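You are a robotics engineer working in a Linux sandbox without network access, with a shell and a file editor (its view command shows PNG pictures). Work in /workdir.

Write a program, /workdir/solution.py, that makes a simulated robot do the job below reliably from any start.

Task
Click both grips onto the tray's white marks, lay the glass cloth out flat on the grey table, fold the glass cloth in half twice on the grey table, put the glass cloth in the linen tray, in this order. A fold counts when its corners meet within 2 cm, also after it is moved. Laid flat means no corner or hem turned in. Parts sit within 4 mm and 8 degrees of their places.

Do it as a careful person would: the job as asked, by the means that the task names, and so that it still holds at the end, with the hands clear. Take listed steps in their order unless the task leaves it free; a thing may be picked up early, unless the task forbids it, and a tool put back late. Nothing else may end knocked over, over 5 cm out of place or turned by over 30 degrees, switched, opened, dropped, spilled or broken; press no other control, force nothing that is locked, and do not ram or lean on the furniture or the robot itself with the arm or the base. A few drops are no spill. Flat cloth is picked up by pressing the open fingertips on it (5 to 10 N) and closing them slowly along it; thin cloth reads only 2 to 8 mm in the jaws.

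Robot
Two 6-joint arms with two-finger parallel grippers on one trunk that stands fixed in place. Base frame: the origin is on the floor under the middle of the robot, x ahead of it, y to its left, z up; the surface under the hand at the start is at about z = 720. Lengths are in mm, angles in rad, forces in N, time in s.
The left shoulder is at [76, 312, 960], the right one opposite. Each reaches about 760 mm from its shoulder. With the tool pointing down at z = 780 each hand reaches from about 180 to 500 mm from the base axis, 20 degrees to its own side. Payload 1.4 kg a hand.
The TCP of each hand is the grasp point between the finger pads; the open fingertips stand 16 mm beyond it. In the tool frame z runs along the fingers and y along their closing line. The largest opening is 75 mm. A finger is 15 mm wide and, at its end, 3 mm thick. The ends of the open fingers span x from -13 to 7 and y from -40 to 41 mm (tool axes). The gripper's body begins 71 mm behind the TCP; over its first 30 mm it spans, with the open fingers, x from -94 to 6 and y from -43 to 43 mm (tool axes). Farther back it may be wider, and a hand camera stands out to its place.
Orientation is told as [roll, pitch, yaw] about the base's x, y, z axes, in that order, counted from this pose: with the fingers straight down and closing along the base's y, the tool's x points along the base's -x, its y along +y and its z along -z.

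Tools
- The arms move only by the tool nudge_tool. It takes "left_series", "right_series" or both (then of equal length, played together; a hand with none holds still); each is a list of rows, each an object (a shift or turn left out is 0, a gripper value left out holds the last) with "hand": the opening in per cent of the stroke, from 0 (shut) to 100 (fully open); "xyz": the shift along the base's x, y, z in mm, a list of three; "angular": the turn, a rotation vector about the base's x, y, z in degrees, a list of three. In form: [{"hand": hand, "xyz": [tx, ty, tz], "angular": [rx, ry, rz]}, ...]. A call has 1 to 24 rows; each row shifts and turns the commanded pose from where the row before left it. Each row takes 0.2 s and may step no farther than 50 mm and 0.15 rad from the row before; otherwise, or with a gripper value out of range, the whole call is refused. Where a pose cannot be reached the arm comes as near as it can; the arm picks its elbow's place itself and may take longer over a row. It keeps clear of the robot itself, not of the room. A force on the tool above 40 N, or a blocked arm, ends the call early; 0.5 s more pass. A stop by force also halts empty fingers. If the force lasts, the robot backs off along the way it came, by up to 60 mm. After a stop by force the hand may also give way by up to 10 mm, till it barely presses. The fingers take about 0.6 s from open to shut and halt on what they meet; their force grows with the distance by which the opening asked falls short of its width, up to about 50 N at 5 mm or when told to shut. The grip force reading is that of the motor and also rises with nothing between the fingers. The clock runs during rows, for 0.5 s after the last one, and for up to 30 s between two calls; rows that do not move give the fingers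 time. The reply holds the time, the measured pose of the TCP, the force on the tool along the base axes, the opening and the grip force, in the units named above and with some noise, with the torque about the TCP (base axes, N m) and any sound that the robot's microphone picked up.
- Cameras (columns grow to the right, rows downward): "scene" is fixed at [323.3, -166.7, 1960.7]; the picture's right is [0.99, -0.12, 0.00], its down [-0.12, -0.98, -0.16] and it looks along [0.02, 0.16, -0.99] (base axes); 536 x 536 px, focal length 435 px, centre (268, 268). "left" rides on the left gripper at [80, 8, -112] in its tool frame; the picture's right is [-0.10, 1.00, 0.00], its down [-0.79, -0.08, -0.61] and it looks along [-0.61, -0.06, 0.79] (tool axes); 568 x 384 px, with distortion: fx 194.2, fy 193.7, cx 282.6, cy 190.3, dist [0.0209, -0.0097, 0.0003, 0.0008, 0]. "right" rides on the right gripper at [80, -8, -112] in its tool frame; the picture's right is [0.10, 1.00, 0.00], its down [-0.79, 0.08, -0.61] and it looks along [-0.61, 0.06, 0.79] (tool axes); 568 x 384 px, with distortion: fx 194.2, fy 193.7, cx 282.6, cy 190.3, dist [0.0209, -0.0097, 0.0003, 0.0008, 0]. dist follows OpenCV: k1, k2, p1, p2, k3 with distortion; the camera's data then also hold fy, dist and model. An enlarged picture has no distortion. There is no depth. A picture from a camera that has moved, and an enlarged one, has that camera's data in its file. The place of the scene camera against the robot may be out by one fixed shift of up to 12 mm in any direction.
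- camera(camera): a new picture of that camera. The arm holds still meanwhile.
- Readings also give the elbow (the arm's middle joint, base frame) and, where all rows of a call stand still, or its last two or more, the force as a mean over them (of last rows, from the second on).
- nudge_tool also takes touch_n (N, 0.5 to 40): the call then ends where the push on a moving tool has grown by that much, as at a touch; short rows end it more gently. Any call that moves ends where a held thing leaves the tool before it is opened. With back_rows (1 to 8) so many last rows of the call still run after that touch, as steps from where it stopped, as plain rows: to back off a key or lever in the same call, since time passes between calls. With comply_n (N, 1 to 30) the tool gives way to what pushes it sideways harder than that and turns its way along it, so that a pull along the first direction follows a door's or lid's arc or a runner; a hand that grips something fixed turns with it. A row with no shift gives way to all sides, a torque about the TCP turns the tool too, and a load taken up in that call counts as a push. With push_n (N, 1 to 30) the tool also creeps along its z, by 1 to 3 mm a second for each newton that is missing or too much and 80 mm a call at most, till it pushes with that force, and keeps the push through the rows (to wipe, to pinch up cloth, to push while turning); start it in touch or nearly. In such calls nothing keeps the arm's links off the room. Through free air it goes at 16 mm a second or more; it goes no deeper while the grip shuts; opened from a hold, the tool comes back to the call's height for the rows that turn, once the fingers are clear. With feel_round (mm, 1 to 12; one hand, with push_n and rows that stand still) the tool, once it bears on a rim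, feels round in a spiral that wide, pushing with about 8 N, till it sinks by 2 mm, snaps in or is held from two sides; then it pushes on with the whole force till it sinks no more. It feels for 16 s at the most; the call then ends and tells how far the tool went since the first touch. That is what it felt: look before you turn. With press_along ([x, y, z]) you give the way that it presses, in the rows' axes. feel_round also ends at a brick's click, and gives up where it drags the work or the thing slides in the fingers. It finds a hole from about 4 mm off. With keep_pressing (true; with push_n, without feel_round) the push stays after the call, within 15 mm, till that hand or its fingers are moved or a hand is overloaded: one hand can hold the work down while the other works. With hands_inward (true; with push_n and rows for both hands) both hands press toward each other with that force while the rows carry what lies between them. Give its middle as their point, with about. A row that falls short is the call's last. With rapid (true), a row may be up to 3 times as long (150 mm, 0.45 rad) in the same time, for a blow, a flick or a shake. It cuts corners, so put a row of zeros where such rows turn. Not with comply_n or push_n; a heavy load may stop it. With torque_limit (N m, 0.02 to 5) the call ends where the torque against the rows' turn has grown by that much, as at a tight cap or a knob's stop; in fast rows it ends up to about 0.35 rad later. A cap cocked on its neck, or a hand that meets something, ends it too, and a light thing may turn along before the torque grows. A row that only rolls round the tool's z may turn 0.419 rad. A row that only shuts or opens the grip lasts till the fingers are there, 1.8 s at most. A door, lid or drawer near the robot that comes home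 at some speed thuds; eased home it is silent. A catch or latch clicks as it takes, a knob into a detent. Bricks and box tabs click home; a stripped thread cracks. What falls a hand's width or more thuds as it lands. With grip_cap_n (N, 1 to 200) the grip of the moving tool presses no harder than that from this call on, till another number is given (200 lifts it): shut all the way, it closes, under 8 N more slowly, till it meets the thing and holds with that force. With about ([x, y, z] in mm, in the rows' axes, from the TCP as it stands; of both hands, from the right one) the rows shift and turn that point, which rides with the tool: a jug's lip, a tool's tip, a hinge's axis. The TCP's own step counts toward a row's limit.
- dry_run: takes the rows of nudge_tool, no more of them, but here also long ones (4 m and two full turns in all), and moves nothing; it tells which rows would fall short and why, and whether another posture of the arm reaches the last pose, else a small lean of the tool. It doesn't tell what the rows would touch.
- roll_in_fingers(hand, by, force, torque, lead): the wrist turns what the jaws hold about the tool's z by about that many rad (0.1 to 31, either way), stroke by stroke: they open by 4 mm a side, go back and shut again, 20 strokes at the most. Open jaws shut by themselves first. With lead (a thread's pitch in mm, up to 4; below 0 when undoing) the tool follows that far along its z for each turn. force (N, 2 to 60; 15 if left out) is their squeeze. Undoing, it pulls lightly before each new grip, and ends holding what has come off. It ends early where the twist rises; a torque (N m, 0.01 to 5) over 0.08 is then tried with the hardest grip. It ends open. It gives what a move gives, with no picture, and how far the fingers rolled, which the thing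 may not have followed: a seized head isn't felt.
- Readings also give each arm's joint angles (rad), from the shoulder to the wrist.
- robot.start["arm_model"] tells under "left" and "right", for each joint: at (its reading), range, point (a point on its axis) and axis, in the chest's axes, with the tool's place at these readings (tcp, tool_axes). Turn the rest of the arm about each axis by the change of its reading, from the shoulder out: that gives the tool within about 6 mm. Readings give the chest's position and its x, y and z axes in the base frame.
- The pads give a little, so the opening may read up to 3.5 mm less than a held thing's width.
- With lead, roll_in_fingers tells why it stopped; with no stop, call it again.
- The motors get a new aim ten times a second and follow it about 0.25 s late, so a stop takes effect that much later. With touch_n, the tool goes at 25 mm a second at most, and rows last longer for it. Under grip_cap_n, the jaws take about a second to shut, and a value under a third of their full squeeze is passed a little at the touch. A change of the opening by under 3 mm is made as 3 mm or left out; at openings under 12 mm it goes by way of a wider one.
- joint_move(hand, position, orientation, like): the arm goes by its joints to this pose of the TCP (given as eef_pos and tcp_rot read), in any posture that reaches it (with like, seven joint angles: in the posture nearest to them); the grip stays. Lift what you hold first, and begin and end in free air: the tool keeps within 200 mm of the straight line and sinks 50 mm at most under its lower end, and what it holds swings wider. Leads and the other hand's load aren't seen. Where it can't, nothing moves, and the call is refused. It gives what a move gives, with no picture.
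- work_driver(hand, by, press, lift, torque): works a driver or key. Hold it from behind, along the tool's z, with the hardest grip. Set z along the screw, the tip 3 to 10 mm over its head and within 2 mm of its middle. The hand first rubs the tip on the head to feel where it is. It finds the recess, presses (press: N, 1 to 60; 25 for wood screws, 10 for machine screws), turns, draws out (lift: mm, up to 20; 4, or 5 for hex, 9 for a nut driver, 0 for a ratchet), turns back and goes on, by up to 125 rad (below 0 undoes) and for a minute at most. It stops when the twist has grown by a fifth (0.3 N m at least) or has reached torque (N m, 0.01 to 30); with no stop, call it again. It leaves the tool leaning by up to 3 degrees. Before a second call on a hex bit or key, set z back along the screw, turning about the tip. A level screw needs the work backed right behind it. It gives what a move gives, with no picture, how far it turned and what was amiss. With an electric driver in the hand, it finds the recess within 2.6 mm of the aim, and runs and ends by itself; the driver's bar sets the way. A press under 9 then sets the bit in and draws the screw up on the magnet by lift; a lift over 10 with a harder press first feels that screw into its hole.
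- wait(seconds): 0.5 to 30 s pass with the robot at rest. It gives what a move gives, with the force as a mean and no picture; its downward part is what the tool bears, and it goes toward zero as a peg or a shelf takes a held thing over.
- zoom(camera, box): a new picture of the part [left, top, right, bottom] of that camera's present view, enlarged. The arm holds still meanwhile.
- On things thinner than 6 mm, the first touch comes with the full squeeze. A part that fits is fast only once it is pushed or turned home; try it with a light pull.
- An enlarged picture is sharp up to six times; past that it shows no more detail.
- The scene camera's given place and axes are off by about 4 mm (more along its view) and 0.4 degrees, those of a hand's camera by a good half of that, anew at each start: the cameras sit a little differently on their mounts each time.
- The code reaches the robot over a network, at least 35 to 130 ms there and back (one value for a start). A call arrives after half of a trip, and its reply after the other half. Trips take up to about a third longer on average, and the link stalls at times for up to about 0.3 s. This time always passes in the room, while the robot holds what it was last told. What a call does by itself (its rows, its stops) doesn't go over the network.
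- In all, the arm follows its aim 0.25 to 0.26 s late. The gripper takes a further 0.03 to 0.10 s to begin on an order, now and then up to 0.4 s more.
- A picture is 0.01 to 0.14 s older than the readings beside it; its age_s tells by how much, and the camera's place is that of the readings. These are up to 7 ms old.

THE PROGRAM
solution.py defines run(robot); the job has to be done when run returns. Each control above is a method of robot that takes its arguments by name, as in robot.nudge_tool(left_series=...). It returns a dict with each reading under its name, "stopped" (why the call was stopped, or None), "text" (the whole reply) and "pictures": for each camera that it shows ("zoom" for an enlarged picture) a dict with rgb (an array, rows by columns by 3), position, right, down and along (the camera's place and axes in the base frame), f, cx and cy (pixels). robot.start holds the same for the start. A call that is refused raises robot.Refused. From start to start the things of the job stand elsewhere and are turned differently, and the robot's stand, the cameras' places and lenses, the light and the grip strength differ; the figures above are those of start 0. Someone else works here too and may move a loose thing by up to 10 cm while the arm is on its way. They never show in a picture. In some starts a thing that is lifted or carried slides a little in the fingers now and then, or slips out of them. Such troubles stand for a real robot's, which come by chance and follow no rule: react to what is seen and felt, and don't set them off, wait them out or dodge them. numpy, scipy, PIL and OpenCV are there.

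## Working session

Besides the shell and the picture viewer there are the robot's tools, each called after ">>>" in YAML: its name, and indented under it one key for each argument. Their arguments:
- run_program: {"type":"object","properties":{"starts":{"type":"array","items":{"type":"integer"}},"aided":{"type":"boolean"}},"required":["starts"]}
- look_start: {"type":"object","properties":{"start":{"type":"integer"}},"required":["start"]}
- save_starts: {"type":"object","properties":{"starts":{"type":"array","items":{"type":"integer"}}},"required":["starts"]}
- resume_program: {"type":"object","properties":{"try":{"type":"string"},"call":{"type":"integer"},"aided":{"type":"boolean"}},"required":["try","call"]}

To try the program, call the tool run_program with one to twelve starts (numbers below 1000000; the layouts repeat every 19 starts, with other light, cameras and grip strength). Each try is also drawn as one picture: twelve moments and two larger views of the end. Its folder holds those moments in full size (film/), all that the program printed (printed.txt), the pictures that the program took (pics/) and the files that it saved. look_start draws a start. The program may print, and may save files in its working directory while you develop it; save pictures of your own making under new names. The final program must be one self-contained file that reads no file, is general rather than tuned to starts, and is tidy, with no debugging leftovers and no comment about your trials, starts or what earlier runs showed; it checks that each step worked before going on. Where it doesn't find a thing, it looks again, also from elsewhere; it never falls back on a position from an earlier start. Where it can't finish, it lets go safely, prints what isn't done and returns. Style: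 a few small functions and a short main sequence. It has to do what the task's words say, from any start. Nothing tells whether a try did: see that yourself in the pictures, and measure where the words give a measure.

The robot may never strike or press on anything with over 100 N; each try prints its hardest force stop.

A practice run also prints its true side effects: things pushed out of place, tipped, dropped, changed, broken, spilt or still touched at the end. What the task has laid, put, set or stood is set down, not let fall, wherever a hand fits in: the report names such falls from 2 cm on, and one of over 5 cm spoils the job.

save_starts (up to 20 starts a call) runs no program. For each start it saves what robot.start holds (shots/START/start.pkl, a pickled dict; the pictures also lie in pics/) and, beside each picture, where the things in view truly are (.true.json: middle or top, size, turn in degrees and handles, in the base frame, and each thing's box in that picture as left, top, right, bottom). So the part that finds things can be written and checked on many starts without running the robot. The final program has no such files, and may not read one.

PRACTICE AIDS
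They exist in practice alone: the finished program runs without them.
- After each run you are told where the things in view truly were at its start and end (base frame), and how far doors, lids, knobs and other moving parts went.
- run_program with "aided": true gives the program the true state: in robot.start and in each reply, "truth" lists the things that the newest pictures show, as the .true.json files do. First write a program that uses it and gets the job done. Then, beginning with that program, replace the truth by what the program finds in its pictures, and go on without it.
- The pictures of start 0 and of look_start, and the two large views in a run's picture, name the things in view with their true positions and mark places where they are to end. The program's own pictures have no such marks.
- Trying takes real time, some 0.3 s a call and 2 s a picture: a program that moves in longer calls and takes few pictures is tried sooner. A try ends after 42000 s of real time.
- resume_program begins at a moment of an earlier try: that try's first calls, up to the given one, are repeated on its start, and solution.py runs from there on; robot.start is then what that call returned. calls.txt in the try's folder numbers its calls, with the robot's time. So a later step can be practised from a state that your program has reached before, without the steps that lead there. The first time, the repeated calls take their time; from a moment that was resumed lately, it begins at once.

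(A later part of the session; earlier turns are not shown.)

```bash
cd /workdir; cat src/2_vision.py src/3_tray.py
```

```text
# ---------------------------------------------------------------- pictures

class View:
    """A picture, freed of distortion and colour cast, with its camera."""

    def __init__(self, picture):
        self.centre = np.array(picture["position"], float)
        self.axes = np.array([picture["right"], picture["down"], picture["along"]], float).T
        self.focal = np.array([picture["f"], picture.get("fy", picture["f"])])
        self.middle = np.array([picture["cx"], picture["cy"]]) - 0.5
        rgb = picture["rgb"]
        if "dist" in picture:
            lens = np.array([[self.focal[0], 0, self.middle[0]], [0, self.focal[1], self.middle[1]], [0, 0, 1]])
            rgb = cv2.undistort(rgb, lens, np.array(picture["dist"], float))
        image = cv2.GaussianBlur(rgb.astype(np.float32), (0, 0), 0.7)
        some = image.reshape(-1, 3)[::5]
        grey = some[(np.ptp(some, axis=1) < 0.22 * some.max(1)) & (some.max(1) > 70)]
        cast = np.median(grey / grey.mean(1, keepdims=True), axis=0) if len(grey) > 200 else np.ones(3)
        self.image = (image / cast).astype(np.float32)
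        self.scored = {None: self.image}

    def moved(self, pivot, change):
        """The same picture with its camera shifted, and turned about a pivot."""
        view, spin = copy.copy(self), turn(change[3:])
        view.centre, view.axes = pivot + change[:3] + spin @ (self.centre - pivot), spin @ self.axes
        return view

    def pixels(self, points):
        local = (np.asarray(points, float) - self.centre) @ self.axes
        return local[..., :2] / np.maximum(local[..., 2:], 1.0) * self.focal + self.middle

    def sample(self, points, score=None):
        """The picture's colours, or a score of them, at a two-dimensional array of points."""
        where = self.pixels(points).astype(np.float32)
        if score not in self.scored:
            self.scored[score] = score(self.image)
        return cv2.remap(self.scored[score], where[..., 0], where[..., 1], cv2.INTER_LINEAR)


def grid(centre, half, degrees=0.0, step=1.0):
    """Level points round a centre, out to half[0] along a bearing and half[1] across it."""
    along, across = (np.arange(-reach, reach + step / 2, step) for reach in np.broadcast_to(half, 2))
    return centre + along[:, None, None] * heading(degrees) + across[None, :, None] * heading(degrees + 90)


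def greenness(image):
    return (image[..., 1] - image[..., 0]) / (image[..., 1] + image[..., 0] + 20) - 0.09


def lightness(image):
    return image.mean(-1)


def saturation(image):
    return (image[..., 1] - image[..., 2]) / (image[..., 1] + image[..., 2] + 20)


def yellow_hue(image):
    red, green, blue = np.moveaxis(image, -1, 0)
    return np.minimum(saturation(image) - 0.07, (0.4 * (green - blue) - np.abs(red - 1.08 * green)) / (green + 20))


def tray_colour(image):
    colours = image[yellow_hue(image) > 0]
    if len(colours) < 500:
        raise Trouble("the tray is not in sight")
    return np.median(colours[colours[:, 1] > 0.75 * np.percentile(colours[:, 1], 95)], axis=0)


def yellowness(image):
    _, green, blue = tray_colour(image)
    return np.minimum(2 * yellow_hue(image), 0.4 * ((image[..., 1] - image[..., 2]) / (green - blue) - 0.4))


def darkness(image):
    return np.minimum(0.58 - image[..., 1] / tray_colour(image)[1], 0.32 - saturation(image))


def brownness(image):
    red, green, blue = np.moveaxis(image, -1, 0)
    return np.minimum((red - blue) / (red + blue + 20) - 0.07, np.minimum(red - green - 0.45 * (green - blue), 10) / 100)


def biggest(mask):
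    labels, count = ndimage.label(mask)
    return labels == 1 + np.argmax(np.bincount(labels.ravel())[1:]) if count else mask


def cluster(mask, reach):
    """The biggest group of a mask's patches that come within twice a reach of each other."""
    return biggest(ndimage.binary_dilation(mask, iterations=reach)) & mask


def rectangle_round(points):
    """The middle, the sides (long one first) and the bearing of the smallest rectangle round level points."""
    centre, size, angle = cv2.minAreaRect(points[:, :2].astype(np.float32))
    return np.array(centre), np.sort(size)[::-1], wrap(angle + 90 * (size[0] < size[1]), 180)


def borders(score):
    """Where a score changes sign: places as (column, row), and unit normals that point uphill."""
    inside = score > 0
    rows, cols = np.nonzero(inside & ~ndimage.binary_erosion(inside, border_value=1))
    slopes = np.gradient(cv2.GaussianBlur(np.tanh(12 * score), (0, 0), 1.5))
    normals = np.c_[slopes[1][rows, cols], slopes[0][rows, cols]]
    normals /= norm(normals, axis=1, keepdims=True) + 1e-9
    return np.c_[cols, rows] - 0.45 * normals, normals


def clear_of_fingers(view, pose, width, places):
    """Which places of a hand's picture are neither at its margin nor at the gripper."""
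    tip = view.pixels(pose.pos + TIP * pose.rot[:, 2])
    across, below = (places - tip).T
    inside = (places > 5).all(1) & (places < np.array(view.image.shape[1::-1]) - 6).all(1)
    return inside & ((below < -8) | (np.abs(across) > 0.72 * width + 20 + 1.05 * below))


def drawn(view, points, tangents):
    """An anticlockwise outline as a view shows it: places and inward normals."""
    places = view.pixels(points)
    along = view.pixels(points + tangents) - places
    return places, np.c_[along[:, 1], -along[:, 0]] / (norm(along, axis=1, keepdims=True) + 1e-9)


def align(places, normals, draw, prior, blur=1.0):
    """Fit draw(change) -> (places, normals) to seen borders: the change, its covariance, the number that fit."""
    root = np.linalg.cholesky(prior)
    guess = np.zeros(len(root))
    for gate in (40, 28, 20, 14, 10, 7, 5, 4, 3, 2.5, 2, 2):
        model, front = draw(root @ guess)
        weight = 2.0 * gate + 4
        far, near = cKDTree(np.c_[model, weight * front]).query(np.c_[places, weight * normals])
        miss = ((places - model[near]) * front[near]).sum(1)
        trust = (far < 1.5 * gate + 4) / (1 + (2.5 * miss / gate) ** 2) ** 2 / (blur * (1.0 + gate)) ** 2
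        slopes = np.array([((draw(root @ guess + 0.01 * way)[0] - model)[near] * front[near]).sum(1) * 100 for way in root.T])
        certainty = (slopes * trust) @ slopes.T + np.eye(len(root))
        guess += np.linalg.solve(certainty, (slopes * trust) @ miss - guess)
    return root @ guess, root @ np.linalg.solve(certainty, root.T), int(((np.abs(miss) < 1.5) & (far < 7)).sum())



# ---------------------------------------------------------------- the tray and its grips

FLOOR, RIM, WALL = TABLE + 5, TABLE + 40, 4.0
GRIP_LENGTH, GRIP_WIDTH, GRIP_HEIGHT = 80.0, 14.0, 22.0
SLOT = 12.0  # how far a grip goes down over the rim
GRASP = 20.0  # from a held grip's foot up to the TCP
CARRY = RIM + GRASP + 9
NEAR, FAR = -1, 1


class Tray(namedtuple("Tray", "centre yaw bare")):
    """The tray's place, and the sides whose white marks are in view."""

    HALF = np.array([165.0, 125.0])

    def point(self, along, across, z):
        return at(self.centre, z) + along * heading(self.yaw) + across * heading(self.yaw + 90)

    def local(self, places):
        return (places - at(self.centre, 0)) @ np.c_[heading(self.yaw), heading(self.yaw + 90)]

    def mark(self, side):
        return self.point(side * (self.HALF[0] - WALL / 2), 0, RIM)

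    def right_edge(self):
        return min(self.point(end * self.HALF[0], -self.HALF[1], 0)[1] for end in (NEAR, FAR))

    def level_under(self, place):
        """The height at which a grip's foot stands there."""
        beyond = (np.abs(self.local(place)) - self.HALF).max()
        return FLOOR if beyond < -8 else TABLE if beyond > 6 else RIM - SLOT + 2

    def outline(self, view):
        """The yellow silhouette: the rim where a wall is seen from within, else the wall's shaded foot, and the marks' ends."""
        radius, points, tangents = 20.0, [], []
        for quarter, signs in enumerate(((1, 1), (-1, 1), (-1, -1), (1, -1))):
            hub, start = self.point(*(self.HALF - radius) * signs, 0), self.yaw + 90 * quarter
            steps = [(angle, 0.0) for angle in range(0, 90, 6)] + [(90, run) for run in np.arange(0, 2 * (self.HALF[quarter % 2] - radius), 2.0)]
            points += [hub + radius * heading(start + angle) + run * heading(start + 180) for angle, run in steps]
            tangents += [heading(start + angle + 90) for angle, _ in steps]
        points, tangents = np.array(points), np.array(tangents)
        points[:, 2] = np.where(np.cross(tangents, view.centre - points)[:, 2] > 0, RIM - 1, TABLE + 9)
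        yellow = np.abs(self.local(points)[:, 1]) > GRIP_LENGTH / 2 + 6
        pieces = [(points[yellow], tangents[yellow])]
        for side in self.bare:
            for end in (-1, 1):
                over = np.array([self.point(side * (self.HALF[0] - min(run, WALL)), end * GRIP_LENGTH / 2, RIM - max(run - WALL, 0)) for run in range(14)])
                pieces.append((over[:-1], -side * end * np.diff(over, axis=0)))
        return [np.vstack(part) for part in zip(*pieces)]


def find_tray(rig, bare=()):
    points = grid(at((450, 250), RIM), 400, step=4)
    yellow = ndimage.binary_opening(rig.look(points[100, 100], 400).sample(points, yellowness) > 0)
    centre, size, line = rectangle_round(points[cluster(yellow, 8)])
    if np.abs(size - 2 * Tray.HALF).max() > 40:
        raise Trouble("the tray is not in sight")
    rough = np.r_[centre, line]
    view = rig.look(centre, 210)

    def tray(change):
        return Tray(rough[:2] + change[:2], rough[2] + change[2], tuple(bare))

    change = align(*borders(yellowness(view.image)), lambda c: drawn(view, *tray(c).outline(view)), np.diag([15.0, 15.0, 5.0]) ** 2)[0]
    print("   tray", tray(change).centre, round(tray(change).yaw, 2), [(t["centre"], t["yaw"] + 90) for t in true_things(rig, "linen tray") if "centre" in t])  # DEV
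    return tray(change)


def find_grips(view, centre, half):
    """The middles and bearings of dark bars of a grip's size."""
    points = grid(centre, half, step=0.5)
    dark = view.sample(points, darkness)
    labels, count = ndimage.label(ndimage.binary_opening(dark > 0, iterations=7))
    found = []
    for label in range(1, count + 1):
        blob = points[labels == label]
        spreads, axes = np.linalg.eigh(np.cov(blob[:, :2].T))
        width, length = np.sqrt(12 * np.abs(spreads))
        if 10 < width < 32 and 68 < length < 100 and len(blob) / 4 > 0.85 * width * length and np.percentile(dark[labels == label], 85) > 0.12:
            print("      grip", blob.mean(0), round(width, 1), round(length, 1), round(bearing(axes[:, 1]), 1), round(np.percentile(dark[labels == label], 85), 2))  # DEV
            found.append((blob.mean(0), bearing(axes[:, 1])))
    return found


def astride(rig, place, line):
    """The left tool upright at a place, set to close across a line."""
    poses = [Pose(place, facing(wrap(line + 90, 180) - 90 + half)) for half in (0, 180)]
    poses = [pose for pose in poses if rig.reaches("left", pose) and rig.reaches("left", raised(pose, 30))]
    if not poses:
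        raise Trouble("a place on the tray is out of reach")
    return min(poses, key=lambda pose: abs(rig.arms["left"].solve(pose)[0][5]) + 0.2 * norm(turn_between(pose.rot, rig.pose("left").rot)))


def holds(rig, width):
    return abs(rig.width("left") - width + 1) < 2.5


def grasp(rig, goal, width):
    """Come down astride a thing of that width and shut the fingers on it."""
    rig.jaws(["left"], 34)
    rig.settle({"left": raised(goal, 26)}, within=2)
    rig.settle({"left": goal}, within=2, tries=1)
    rig.jaws(["left"], 0)
    if not holds(rig, width):
        raise Trouble("the fingers did not get hold")


def pick_grip(rig, tray, centre, line):
    """Take a grip by its middle and lift it just over the rim's height."""
    foot = tray.level_under(centre)
    goal = astride(rig, at(centre, foot + GRASP), line)
    rig.jaws(["left"], 60)
    for height in (100, 55):
        rig.travel({"left": raised(goal, height)})
        view = rig.locate("left", tray.outline, yellowness)
    seen = [grip for grip in find_grips(view, at(centre, foot + GRIP_HEIGHT / 2), 70) if norm((grip[0] - centre)[:2]) < 20]
    if not seen:
        raise Trouble("the grip is no longer there")
    centre, line = seen[0]
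    goal = Pose(at(centre, foot + GRASP), turn(np.radians(wrap(line - bearing(goal.rot[:, 0]), 180)) * UP) @ goal.rot)
    grasp(rig, goal, GRIP_WIDTH)
    rig.move({"left": Pose(at(centre, CARRY), goal.rot)}, step=20)


def held_middle(view, pose):
    """How far the middle of the held grip lies from the TCP, judged by its sides and its end under the camera."""
    line = bearing(-pose.rot[:, 0])
    top = grid(pose.pos - 27 * heading(line) + (GRIP_HEIGHT - GRASP - 1) * UP, (6, 16), line, 0.25)
    dark = biggest(view.sample(top, darkness) > 0)
    if abs(dark.mean() * 32 - GRIP_WIDTH) > 4:
        raise Trouble("the grip does not lie straight in the fingers")
    across = (top[dark].mean(0) - pose.pos) @ heading(line + 90)
    foot = grid(pose.pos - 40 * heading(line) + across * heading(line + 90) - GRASP * UP, (25, 16), line, 0.25)
    ends = np.where(biggest(view.sample(foot, darkness) > 0), (foot - pose.pos) @ heading(line), 0.0).min(0)
    along = np.sort(ends)[12] + GRIP_LENGTH / 2
    print("      held", round(along, 1), round(across, 1), "width", round(dark.mean() * 32, 1))  # DEV
    return along * heading(line) + across * heading(line + 90)


def mark_middle(view, tray, side, line):
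    """The middle of a white mark, judged by its end under the camera."""
    colours = view.sample(grid(tray.mark(side) - GRIP_LENGTH / 2 * heading(line) - UP, (15, 0.5), line, 0.25)).mean(1)
    whiteness = colours[:, 2] / (colours[:, 1] + 1)
    bare, white = np.median(whiteness[:12]), np.median(whiteness[-12:])
    print("      mark", round(15 - 30 * np.mean(whiteness > (bare + white) / 2), 1), round(bare, 2), round(white, 2))  # DEV
    if white - bare < 0.15:
        raise Trouble("the white mark is not in sight")
    return tray.mark(side) + (15 - 30 * np.mean(whiteness > (bare + white) / 2)) * heading(line)


def line_up(rig, tray, side):
    """Bring the held grip over a mark; gives the pose in which it would sit home."""
    over = astride(rig, at(tray.mark(side), CARRY), tray.yaw + 90)
    rig.travel({"left": Pose(over.pos - 45 * side * heading(tray.yaw), over.rot)})
    view, along = rig.locate("left", tray.outline, yellowness), -over.rot[:, 0]
    seat = mark_middle(view, tray, side, bearing(along)) - held_middle(view, rig.pose("left")) + (GRASP - SLOT) * UP
    rig.settle({"left": Pose(seat + (SLOT + 7) * UP, over.rot)}, within=2.5)
    before = rig.pose("left").pos
    rig.locate("left", tray._replace(bare=[other for other in tray.bare if other != side]).outline, yellowness)
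    return Pose(seat + along * (along @ (rig.pose("left").pos - before)), over.rot)


def slot_on(rig, seat):
    """Lower the held grip over the rim; where it lands on the rim's top, try a little to each side."""
    for offset in (0, 1.4, -1.4, 2.8, -2.8):
        goal = Pose(seat.pos + offset * seat.rot[:, 1], seat.rot)
        rig.settle({"left": raised(goal, SLOT + 4)}, within=0.8)
        rig.glance("left"); true_grips(rig, "over")  # DEV
        for force in (2, 9):
            rig.press({"left": raised(goal, 5)}, force)
            print(f"      in {offset} {force}", rig.pose('left').pos - goal.pos)  # DEV
            if rig.pose("left").pos[2] < seat.pos[2] + 0.6 * SLOT:
                return goal
    raise Trouble("the grip would not go over the rim")


def press_home(rig, seat, clicks):
    """Press till the grip snaps, which it does only right on its mark."""
    for offset in (0, 2.5, -2.5, 5, -5):
        goal = Pose(seat.pos + offset * seat.rot[:, 0], seat.rot)
        if rig.clicks == clicks:
            rig.settle({"left": raised(goal, 5)}, within=1.2, tries=3)
        with suppress(Trouble):
            for force in (9, 16, 22, 27):
                if rig.clicks == clicks:
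                    rig.press({"left": goal}, force)
                    print(f"      press {offset} {force}", rig.pose('left').pos - goal.pos, rig.now["left_contact_force"][2])  # DEV


def fit_grip(rig, tray, side):
    """Take the nearest loose grip and click it on; one that will not go on is stood back in the tray."""
    grips = find_grips(rig.look(tray.centre, 270), at(tray.centre, FLOOR + GRIP_HEIGHT / 2), 260)
    loose = [grip for grip in grips if all(norm(grip[0] - tray.mark(done)) > 45 for done in (NEAR, FAR) if done not in tray.bare)]
    if not loose:
        raise Trouble("no loose grip is in sight")
    pick_grip(rig, tray, *min(loose, key=lambda grip: (tray.level_under(grip[0]) == TABLE, norm(grip[0] - tray.mark(side)))))
    clicks, why = rig.clicks, "the grip did not snap on"
    try:
        press_home(rig, slot_on(rig, line_up(rig, tray, side)), clicks)
    except Trouble as trouble:
        why = str(trouble)
    if rig.clicks == clicks:
        if holds(rig, GRIP_WIDTH):
            places = at(rig.pose("left").pos, CARRY), tray.point(0, 0, CARRY), tray.point(0, 0, FLOOR + GRASP)
            rig.move({"left": [Pose(place, rig.pose("left").rot) for place in places]}, step=15)
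        raise Trouble(why)


def slide_tray(rig, tray, target):
    """Slide the tray by its left wall till it stands like another one."""
    for lean in (10, 15, 20, 5, 25, 0, 30):
        start, goal = (Pose(each.point(-80, Tray.HALF[1] - WALL / 2, RIM + 4), facing(each.yaw, lean)) for each in (tray, target))
        if all(rig.reaches("left", raised(pose, height)) for pose in (start, goal) for height in (0, 60)):
            break
    else:
        raise Trouble("the tray is out of reach")
    rig.jaws(["left"], 34)
    rig.travel({"left": raised(start, 60)})
    rig.locate("left", tray.outline, yellowness)
    grasp(rig, start, WALL)
    rig.settle({"left": goal}, within=4, tries=2)


def bring_tray(rig, target):
    """Slide the tray till the camera shows it at a place."""
    for _ in range(5):
        try:
            tray = find_tray(rig)
            if norm(tray.centre - target.centre) < 12 and abs(tray.yaw - target.yaw) < 4:
                return tray
            slide_tray(rig, tray, target)
        except Trouble as trouble:
            print(f"Looking again: {trouble}.")
        let_go(rig, ["left"])
    raise Trouble("the tray would not slide")


def shift_needed(rig, tray, side, margin):
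    """How far ahead the tray has to go for a mark to be within reach by a margin."""
    for shift in range(0, 200, 5):
        with suppress(Trouble):
            astride(rig, at(tray.mark(side), CARRY) + side * (margin - shift) * heading(0), tray.yaw + 90)
            return -side * shift
    raise Trouble("the tray is out of reach")


def fit_grips(rig):
    """Click on the near grip and then the far one, sliding the tray so that each mark is within reach."""
    bare = [NEAR, FAR]
    for _ in range(14):
        try:
            tray = find_tray(rig, bare)
            true_grips(rig)  # DEV
            if not bare:
                return
            if shift_needed(rig, tray, bare[0], 12):
                slide_tray(rig, tray, tray._replace(centre=tray.centre + (shift_needed(rig, tray, bare[0], 25), 0)))
            else:
                fit_grip(rig, tray, bare[0])
                bare.pop(0)
        except Trouble as trouble:
            print(f"Looking again: {trouble}.")
        let_go(rig, ["left"])
    raise Trouble("the grips would not go on")
```

```bash
cd /workdir && cat src/4_see.py src/6_main.py
```

```text
# ---------------------------------------------------------------- seeing the cloth

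CLOTH_LEVEL = TABLE + 2
LONG, SHORT = 492.0, 338.0
STRIPE = 14.0  # white stripes run along the long side, the first one on its very edge
FLAT, STRIP, PACKET = (497.0, 323.0), (497.0, 158.0), (252.0, 158.0)  # what the green measures after none, one and two folds

Corner = namedtuple("Corner", "score place inward hand hemmed")
Corner.__doc__ = "A corner that lies open. Looking inward along its short edge, it is on the side of that hand."


def side_of(hand):
    return 1 if hand == "left" else -1


def left_edge(rig, tray):
    """The y at which the floor shows beside the table, left of the tray."""
    points = grid(tray.point(50, 170, TABLE), (180, 130))
    floor = ndimage.binary_opening(rig.look(points[180, 130], 180).sample(points, brownness) > 0, iterations=3)
    floor = cluster(floor, 5) & (np.abs(tray.local(points)) > Tray.HALF + 6).any(-1)
    if floor.any(1).sum() < 60:
        raise Trouble("the table's edge is not in sight")
    return np.percentile(points[0, floor[floor.any(1)].argmax(1), 1], 20)


def box_means(image, step):
    """A function that gives, for each cell, the mean over a box at given distances (mm) from it."""
    pad = int(100 / step)
    sums = cv2.integral(np.pad(image.astype(np.float32), pad, mode="edge"))

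    def mean(rows, cols):
        (top, bottom), (left, right) = (sorted(round(mm / step) + pad for mm in span) for span in (rows, cols))
        part = lambda row, col: sums[row:row + image.shape[0], col:col + image.shape[1]]
        return (part(bottom, right) - part(top, right) - part(bottom, left) + part(top, left)) / ((bottom - top) * (right - left))

    return mean


def find_corners(view, centre, half, bearings, step=2.0, by_stripe=0.5):
    """Corners of the cloth: a square green patch with bare table beyond it, told apart by the nearest stripe."""
    found = []
    for inward in bearings:
        points = grid(at(centre, CLOTH_LEVEL), half, inward, step)
        green, light = box_means(view.sample(points, greenness) > 0, step), box_means(view.sample(points, lightness) + 1, step)
        for hand in HANDS:
            way = -side_of(hand) * np.array([1, 1])
            square = (green((0, 12), way * (0, 44)) + green((0, 16), way * (0, 10)) - 1 - green((-10, 0), way * (0, 44))
                      - 2 * green((-26, -10), way * (-10, 44)) - green((-10, 16), way * (-10, 0)))
            bare = np.maximum(light((-26, -18), way * (2, 42)), light((-12, -2), way * (-12, -4)))
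            hem = light((-10, -4), way * (2, 42)) / bare - 1
            stripe = green((20, 58), way * (2, 30)) - green((72, 82), way * (2, 30))
            contrast = np.minimum(0.09, 255 / bare - 1.11)  # a hem cannot outshine a table that is itself white in the picture
            for hemmed, score in ((True, square - 5 * np.maximum(contrast - hem, 0)), (False, square - by_stripe * (1 - stripe) - 5 * np.maximum(hem - 0.05, 0))):
                for cell in np.argwhere((score > 0.6) & (score == ndimage.maximum_filter(score, 9))):
                    place = points[tuple(cell)] - step / 2 * (heading(inward) + heading(inward + 90)) - hemmed * STRIPE * heading(inward)
                    found.append(Corner(score[tuple(cell)], place, wrap(inward), hand, hemmed))
    best = []
    for corner in sorted(found, key=lambda corner: -corner.score):
        if all(norm(corner.place - other.place) > 30 for other in best):
            best.append(corner)
    return best


class Cloth:
    """The cloth as the scene camera shows it, with the middle, the sides and the bearing of a rectangle round its green."""

    def __init__(self, rig):
        points = grid(at((480, -20), CLOTH_LEVEL), (330, 600), step=3)
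        green = cluster(ndimage.binary_opening(rig.look(points[110, 200], 600).sample(points, greenness) > 0), 5)
        if green.sum() < 500:
            raise Trouble("the cloth is not in sight")
        low, high = points[green].min(0), points[green].max(0)
        middle, half = (low + high) / 2, (high - low)[:2] / 2 + 45
        self.view, self.points = rig.look(middle, half.max()), grid(middle, half)
        self.green = self.view.sample(self.points, greenness)
        centre, self.size, line = rectangle_round(self.points[cluster(ndimage.binary_opening(self.green > 0, iterations=2), 14)])
        self.centre, self.line = at(centre, CLOTH_LEVEL), wrap(line - 90, 180)
        save("cloth", self.view.sample(self.points)[::-1, ::-1]); true_corners(rig)  # DEV

    def measures(self, size, within):
        return np.abs(self.size - size).max() < within

    def point(self, ahead, left):
        """A point of the rectangle, told from -1 to 1 across it and along it."""
        return self.centre + ahead * self.size[1] / 2 * heading(self.line) + left * self.size[0] / 2 * heading(self.line + 90)

    def outline(self, view):
        """The borders of the green, for a cloth that lies level."""
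        places, normals = borders(self.green)
        points = self.points[0, 0] + np.c_[places[:, ::-1], np.zeros(len(places))]
        return points, np.c_[normals[:, 0], -normals[:, 1], np.zeros(len(places))]

    def corners(self, bearings):
        found = find_corners(self.view, self.centre, norm(self.size) / 2 + 50, bearings)
        print("   corners", [(round(float(k.score), 2), k.place[:2].astype(int).tolist(), int(k.inward), k.hand, k.hemmed) for k in found])  # DEV
        return found


def near_pair(cloth):
    """The corners of the white hem for both hands, where the cloth lies beyond that hem."""
    hemmed = [corner for corner in cloth.corners(range(-48, 49, 6)) if corner.hemmed]
    for first, second in product(hemmed, hemmed):
        if first.score > 0.75 and first.hand != second.hand and (first.place - second.place)[1] * side_of(first.hand) > 150:
            return {first.hand: first, second.hand: second}


# ---------------------------------------------------------------- the job

def make_room(rig):
    """Slide the tray away along the table's left edge; gives that edge's y."""
    tray = find_tray(rig)
    edge = left_edge(rig, tray)
    print("   edges", edge, [(t["top"][0] - 390, t["top"][1] + 475) for t in true_things(rig, "grey table")])  # DEV
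    sight_tray(rig, tray)
    bring_tray(rig, Tray(np.array([LANE + 276, min(edge - 132, 378)]), 0.0, ()))
    return edge


def fold_and_stow(rig, edge, folds=0):
    """Look at the cloth and take the step that its shape calls for, till it lies folded in the tray."""
    spreads = 0  # DEV
    for _ in range(12):
        try:
            tray, cloth = find_tray(rig), Cloth(rig)
            dump(rig)  # DEV
            middle = min(-45, tray.right_edge() - 290)
            print("   box", cloth.centre, cloth.size, round(cloth.line, 1), "folds", folds, "edge", edge)  # DEV
            if tray.level_under(cloth.centre) == FLOOR:
                return
            if folds >= 2 and cloth.measures(PACKET, 30):
                if folds == 2:
                    folds = 3
                    print("STEP uncurl")  # DEV
                    uncurl(rig, cloth)
                elif cloth.point(0, 1)[1] < edge + 14:
                    print("STEP slide")  # DEV
                    slide_to_edge(rig, cloth, edge)
                else:
                    print("STEP stow")  # DEV
                    take_packet(rig, tray, at((cloth.centre[0] - 12, edge), TABLE))
                    lay_in_tray(rig, tray)
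            elif folds and cloth.measures(STRIP, 18):
                folds = 2
                print("STEP fold2")  # DEV
                second_fold(rig, cloth)
            elif lies_flat(rig, cloth):
                folds = 1
                print("STEP fold1")  # DEV
                first_fold(rig, cloth, middle)
            else:
                spreads += 1  # DEV
                if spreads > 3: break  # DEV
                folds = 0
                print("STEP spread")  # DEV
                spread_further(rig, cloth, middle)
        except Trouble as trouble:
            print(f"Looking again: {trouble}.")
            if "no two corners" in str(trouble): break  # DEV
            set_down(rig)
    raise Trouble("the cloth is not folded in the tray")


def run(robot):
    rig = Rig(robot)
    try:
        park(rig)
        home = find_tray(rig)
        fit_grips(rig)
        fold_and_stow(rig, make_room(rig))
        print("STEP home")  # DEV
        bring_tray(rig, home)
        Cloth(rig)  # DEV
    except Trouble as trouble:
        builtins.print("FAILED", trouble)  # DEV
        let_go(rig, HANDS)
```

```bash
cd /workdir && sed -n 1,260p src/5_cloth.py
```

```text
# ---------------------------------------------------------------- taking hold of the cloth

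TOUCH = TABLE + TIP  # the TCP's height when the fingertips stand on the table
PINCH = 42.0  # the opening with which the pinch of a hem begins
MIDDLE_PINCH = 48.0  # and that of the middle line
INSET = (25.5, 7.5)  # from a corner to its pinch: along the long edge, and inward
NEAR_EDGE = 285.0  # where the spread cloth is to begin, clear of the trunk


def sight_tray(rig, tray):
    """Learn both arms' errors from the tray, in postures like those for the cloth."""
    for hand in HANDS:
        for across, z, degrees, lean in ((-190, 880, 40, 25), (-170, 830, 15, 30)):
            place = tray.point(-110, across, z)
            rig.travel({hand: holding(rig, hand, np.r_[max(place[0], 335), place[1:]], facing(degrees, lean))})
            rig.sight_fingers(hand)
            rig.locate(hand, tray.outline, yellowness)
        park(rig, [hand])


def leaning(rig, hand, place, degrees, leans=(20, 27, 34, 41, 47, 10, 0, -10)):
    """The tool at a place with the first lean that reaches it."""
    for lean in leans:
        pose = Pose(place, facing(degrees, lean))
        if rig.reaches(hand, pose) and rig.reaches(hand, pose, 12 * UP) and rig.reaches(hand, raised(pose, 90)):
            return pose
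    raise Trouble("a place on the cloth is out of reach")


def tilted(rot, way, degrees):
    """A tool's orientation with the wrist tipped along a level way."""
    return turn(np.radians(degrees) * np.cross(UP, way)) @ rot


def holding(rig, hand, place, rot, way=heading(180)):
    """The pose at a place, tilted along a way or leant as little as the reach needs."""
    for tilt, lean in sorted(product(range(-42, 46, 7), range(-25, 46, 5)), key=lambda change: 2 * change[0] ** 2 + change[1] ** 2):
        pose = Pose(place, tilted(rot, way, tilt) @ turn([0.0, -np.radians(lean), 0.0]))
        if rig.reaches(hand, pose):
            if tilt or lean: print("      holding", hand, place, tilt, lean)  # DEV
            return pose
    raise Trouble("a place for the cloth is out of reach")


def through(*stages):
    return {h: [stage[h] for stage in stages] for h in stages[0]}


def approach(rig, cloth, goals, opening):
    """Come over a cloth that lies level, and match the hands' pictures to it."""
    rig.jaws(list(goals), opening)
    rig.travel({h: holding(rig, h, goal.pos + 120 * UP, goal.rot) for h, goal in goals.items()})
    for hand in goals:
        rig.locate(hand, cloth.outline, greenness)
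    rig.move({h: raised(goal, 50) for h, goal in goals.items()})
    for hand in goals:
        rig.locate(hand, cloth.outline, greenness)


def bear_down(rig, goals, force, fingers=2):
    """Press the open fingertips down till they have found the table's height, and with two fingers its slope; gives the poses in which they rest."""
    rig.settle({h: raised(goal, 8) for h, goal in goals.items()})
    rig.move({h: raised(goal, 1) for h, goal in goals.items()}, step=8)
    for _ in range(4):
        with suppress(Trouble):
            rig.press(goals, force)
        misses = [rig.rests_at(h, goal, fingers) for h, goal in goals.items()]
        print("      felt", [(round(m[0], 1), round(np.degrees(m[1]), 2)) for m in misses], [rig.now[h + "_contact_force"][2] for h in goals], [rig.pose(h).pos - goal.pos for h, goal in goals.items()])  # DEV
        goals = {h: Pose(at(rig.pose(h).pos, goal.pos[2]), goal.rot) for h, goal in goals.items()}
        if all((fingers < 2 or abs(slope) < 0.008) and abs(height) < 2 for height, slope in misses):
            break
    return goals


def pinch(rig, goals, force=10, gather=32, fingers=2):
    """Press the open fingertips on the cloth, gather a pleat, take it with the weight off and lift it a little; gives the poses of the pinch."""
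    goals = bear_down(rig, goals, 12, fingers)
    peek(rig, goals, "pressed")  # DEV
    narrow = max(max(rig.width(h) for h in goals) - gather, 13)
    for _ in range(6):
        with suppress(Trouble):  # a call may end as the cloth shifts under the fingers
            rig.press(goals, force)
            rig.jaws(list(goals), *np.arange(max(rig.width(h) for h in goals) - 7, narrow + 3, -7), narrow)
            break
    peek(rig, goals, "gathered")  # DEV
    with suppress(Trouble):
        rig.move({h: raised(goal, 1.5) for h, goal in goals.items()}, step=8)
    for _ in range(3):
        with suppress(Trouble):
            rig.jaws(list(goals), 0)
            break
    print("      shut", [rig.pose(h).pos - goal.pos for h, goal in goals.items()])  # DEV
    with suppress(Trouble):
        rig.move({h: raised(goal, 22) for h, goal in goals.items()}, step=15)
    peek(rig, goals, f"pinched {[rig.width(h) for h in goals]}")  # DEV
    return goals


def check_hold(rig, hands, layers=1):
    if min(rig.width(h) for h in hands) < 1.8 * layers - 0.9:
        raise Trouble("the fingers do not hold the cloth")


def smooth_out(rig, goals, outward):
    """Set pinched hems down, and open the fingers on them so that the outer ones iron the pleats flat."""
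    rig.settle({h: raised(goal, 8) for h, goal in goals.items()}, within=2, tries=2)
    rig.move({h: raised(goal, 1) for h, goal in goals.items()}, step=8)
    rig.press(goals, 5)
    openings = np.linspace(14, PINCH, 4)
    paths = {h: [Pose(goal.pos + opening / 2 * outward[h], goal.rot) for opening in openings] for h, goal in goals.items()}
    rig.move(paths, load=5 * UP, openings=openings)
    peek(rig, goals, "opened")  # DEV
    rig.move({h: [raised(rig.pose(h), height) for height in (0, 45)] for h in goals}, step=12)


def set_down(rig):
    """Draw what the hands still hold of the cloth down onto the table, and let go of it."""
    poses = {h: rig.pose(h) for h in HANDS if 1 < rig.width(h) < 8 and rig.pose(h).pos[2] > TOUCH + 45}
    if poses:
        with suppress(Trouble):
            rig.move({h: holding(rig, h, at((LANE, pose.pos[1]), TOUCH + 20), facing(bearing(pose.rot[:, 1]) - 90, 10)) for h, pose in poses.items()}, step=20)
    let_go(rig, HANDS)


# ---------------------------------------------------------------- spreading

def outward_of(corner):
    return side_of(corner.hand) * heading(corner.inward + 90)


def corner_pose(rig, hand, corner, inset=INSET):
    return leaning(rig, hand, at(corner.place - inset[0] * outward_of(corner) + inset[1] * heading(corner.inward), TOUCH), corner.inward)


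def close_look(rig, hand, corner, within):
    """Find a corner again in the hand's picture."""
    view = rig.glance(hand)
    seen = find_corners(view, corner.place, within + 45, corner.inward + np.arange(-15, 16, 3), step=0.5 if within < 30 else 1.0, by_stripe=0)
    print("   near", hand, [(round(float(k.score), 2), (k.place - corner.place)[:2].round(1).tolist(), int(k.inward), k.hand, k.hemmed) for k in seen]); save("close", view.image)  # DEV
    seen = [other for other in seen if other[3:] == corner[3:] and norm(other.place - corner.place) < within]
    if not seen:
        raise Trouble("the corner is no longer there")
    return seen[0]


def take_corner(rig, hand, corner):
    """Pinch up the hem next to a corner, with the outer finger just on its edge."""
    rig.jaws([hand], 62)
    rig.travel({hand: raised(corner_pose(rig, hand, corner), 90)})
    for _ in range(3):
        rig.jaws([hand], 62)
        rig.move({hand: raised(corner_pose(rig, hand, corner), 55)})
        corner = close_look(rig, hand, corner, 45)
        rig.settle({hand: raised(corner_pose(rig, hand, corner), 8)}, within=1.5)
        corner = close_look(rig, hand, corner, 15)
        rig.jaws([hand], PINCH)
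        goals = pinch(rig, {hand: corner_pose(rig, hand, corner)})
        if 1.2 < rig.width(hand) < 3.3:
            return goals[hand]
        smooth_out(rig, goals, {hand: outward_of(corner)})
    raise Trouble("a corner would not be pinched")


def draw_out(rig, hand, corner, target):
    """Slide a corner to another place under the open fingertips, and turn it square to the robot."""
    rig.jaws([hand], 24)
    rig.travel({hand: raised(corner_pose(rig, hand, corner), 90)})
    rig.move({hand: raised(corner_pose(rig, hand, corner), 55)})
    bear_down(rig, {hand: corner_pose(rig, hand, close_look(rig, hand, corner, 45), (23, 13))}, 8)
    rig.move({hand: leaning(rig, hand, at(target, TOUCH), 0)}, step=12, load=7 * UP)
    peek(rig, [hand], "slid")  # DEV
    rig.move({hand: [raised(rig.pose(hand), height) for height in (0, 45)]}, step=12)
    park(rig, [hand])


def tighten(rig, stage, span, most):
    """Draw the hands apart till the cloth holds them back; gives the span that keeps it just taut."""
    for span in np.arange(span + 12, most, 12):
        rig.move(stage(span), step=10)
        reached = (rig.pose("left").pos - rig.pose("right").pos)[1]
        if span - reached > 14:
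            break
    print("   span", span, round(reached, 1))  # DEV
    return reached + 5


def hang_and_lay(rig, corners, middle):
    """Lift the cloth by two corners till it hangs free, and draw it down over the table."""
    first = take_corner(rig, "right", corners["right"])
    rig.move({"right": Pose(first.pos - 20 * outward_of(corners["right"]) + 15 * UP, first.rot)}, step=15)
    take_corner(rig, "left", corners["left"])

    def both(x, height, lean, span):
        return {h: Pose(np.array([x, middle + side_of(h) * span / 2, TOUCH + height]), facing(0, lean)) for h in HANDS}

    def furthest(xs, height, lean):
        return next(x for x in xs if all(rig.reaches(h, pose) for h, pose in both(x, height, lean, span).items()))

    span = LONG - 2 * INSET[0] - PINCH - 20
    far, end = furthest(range(720, 400, -10), SHORT, 82) - 8, furthest(range(int(NEAR_EDGE), 400, 5), 0, 0) + INSET[1]
    rig.move(through(both(430, 170, 45, span - 15), both(540, SHORT, 68, span), both(far, SHORT, 82, span)), step=25)
    span = tighten(rig, lambda span: both(far, SHORT, 82, span), span, LONG - 20)
    peek(rig, [], f"hang {far} {end}")  # DEV
    rig.move(through(both(far, SHORT - 35, 80, span), both(end + 90, 90, 30, span), both(end + 5, 30, 3, span), both(end, 18, 0, span)), step=20)
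    smooth_out(rig, both(end + 2, 0, 0, span), {h: side_of(h) * heading(90) for h in HANDS})
    park(rig)


def spread_further(rig, cloth, middle):
    """Take one step toward a flat cloth."""
    corners = near_pair(cloth)
    if not corners:
        raise Trouble("no two corners lie open")
    left = corners["left"]
    if norm(left.place - corners["right"].place) < 300:
        target = left.place + 130 * heading(left.inward + 135)
        draw_out(rig, "right", left, (max(target[0], 350), target[1]))
    else:
        hang_and_lay(rig, corners, middle)


def flat_corner(rig, cloth, hand, ahead):
    """Where a corner of the spread cloth lies, if it lies open; a hand looks for one that the scene camera does not show."""
    place, inward = cloth.point(ahead, side_of(hand)), cloth.line + 90 + 90 * ahead

    def shown(view):
        seen = find_corners(view, place, 80, inward + np.arange(-15, 16, 5), step=1.0)
        print("   shows", [(round(float(k.score), 2), (k.place - place)[:2].round(1).tolist(), int(k.inward), k.hand, k.hemmed) for k in seen])  # DEV
        return [corner.place for corner in seen if corner.score > 0.72 and norm(corner.place - place) < 40][:1]

    if found := shown(cloth.view):
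        return found
    rig.travel({hand: holding(rig, hand, at(cloth.point(0.3 * ahead, side_of(hand)), TOUCH + 90), facing(cloth.line - 90 * side_of(hand), 10))})
    view = rig.locate(hand, cloth.outline, greenness)
    park(rig, [hand])
    return shown(view)


def lies_flat(rig, cloth):
    """Whether all four corners lie open, with edges of full length between them."""
    if not cloth.measures(FLAT, 16):
        return False
    ring = [place for corner in (("left", -1), ("right", -1), ("right", 1), ("left", 1)) for place in flat_corner(rig, cloth, *corner)]
    if len(ring) == 4: print("   sides", norm(ring - np.roll(ring, -1, 0), axis=1))  # DEV
    return len(ring) == 4 and (norm(ring - np.roll(ring, -1, 0), axis=1) > np.array([LONG, SHORT] * 2) - 22).all()


# ---------------------------------------------------------------- folding

def end_near(rig, guess, degrees):
    """The middle of the cloth's end that lies near a place, looking along the cloth toward it."""
    points = grid(at(guess, CLOTH_LEVEL), (50, 110), degrees)
    green = rig.look(guess, 120).sample(points, greenness) > 0
    across = green[:10].mean(0) > 0.8
    if across.sum() < 40:
        raise Trouble("the cloth's end is not in sight")
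    last = len(green) - 1 - green[::-1, across].argmax(0)
    print("      end", last[::14] - 50)  # DEV
```

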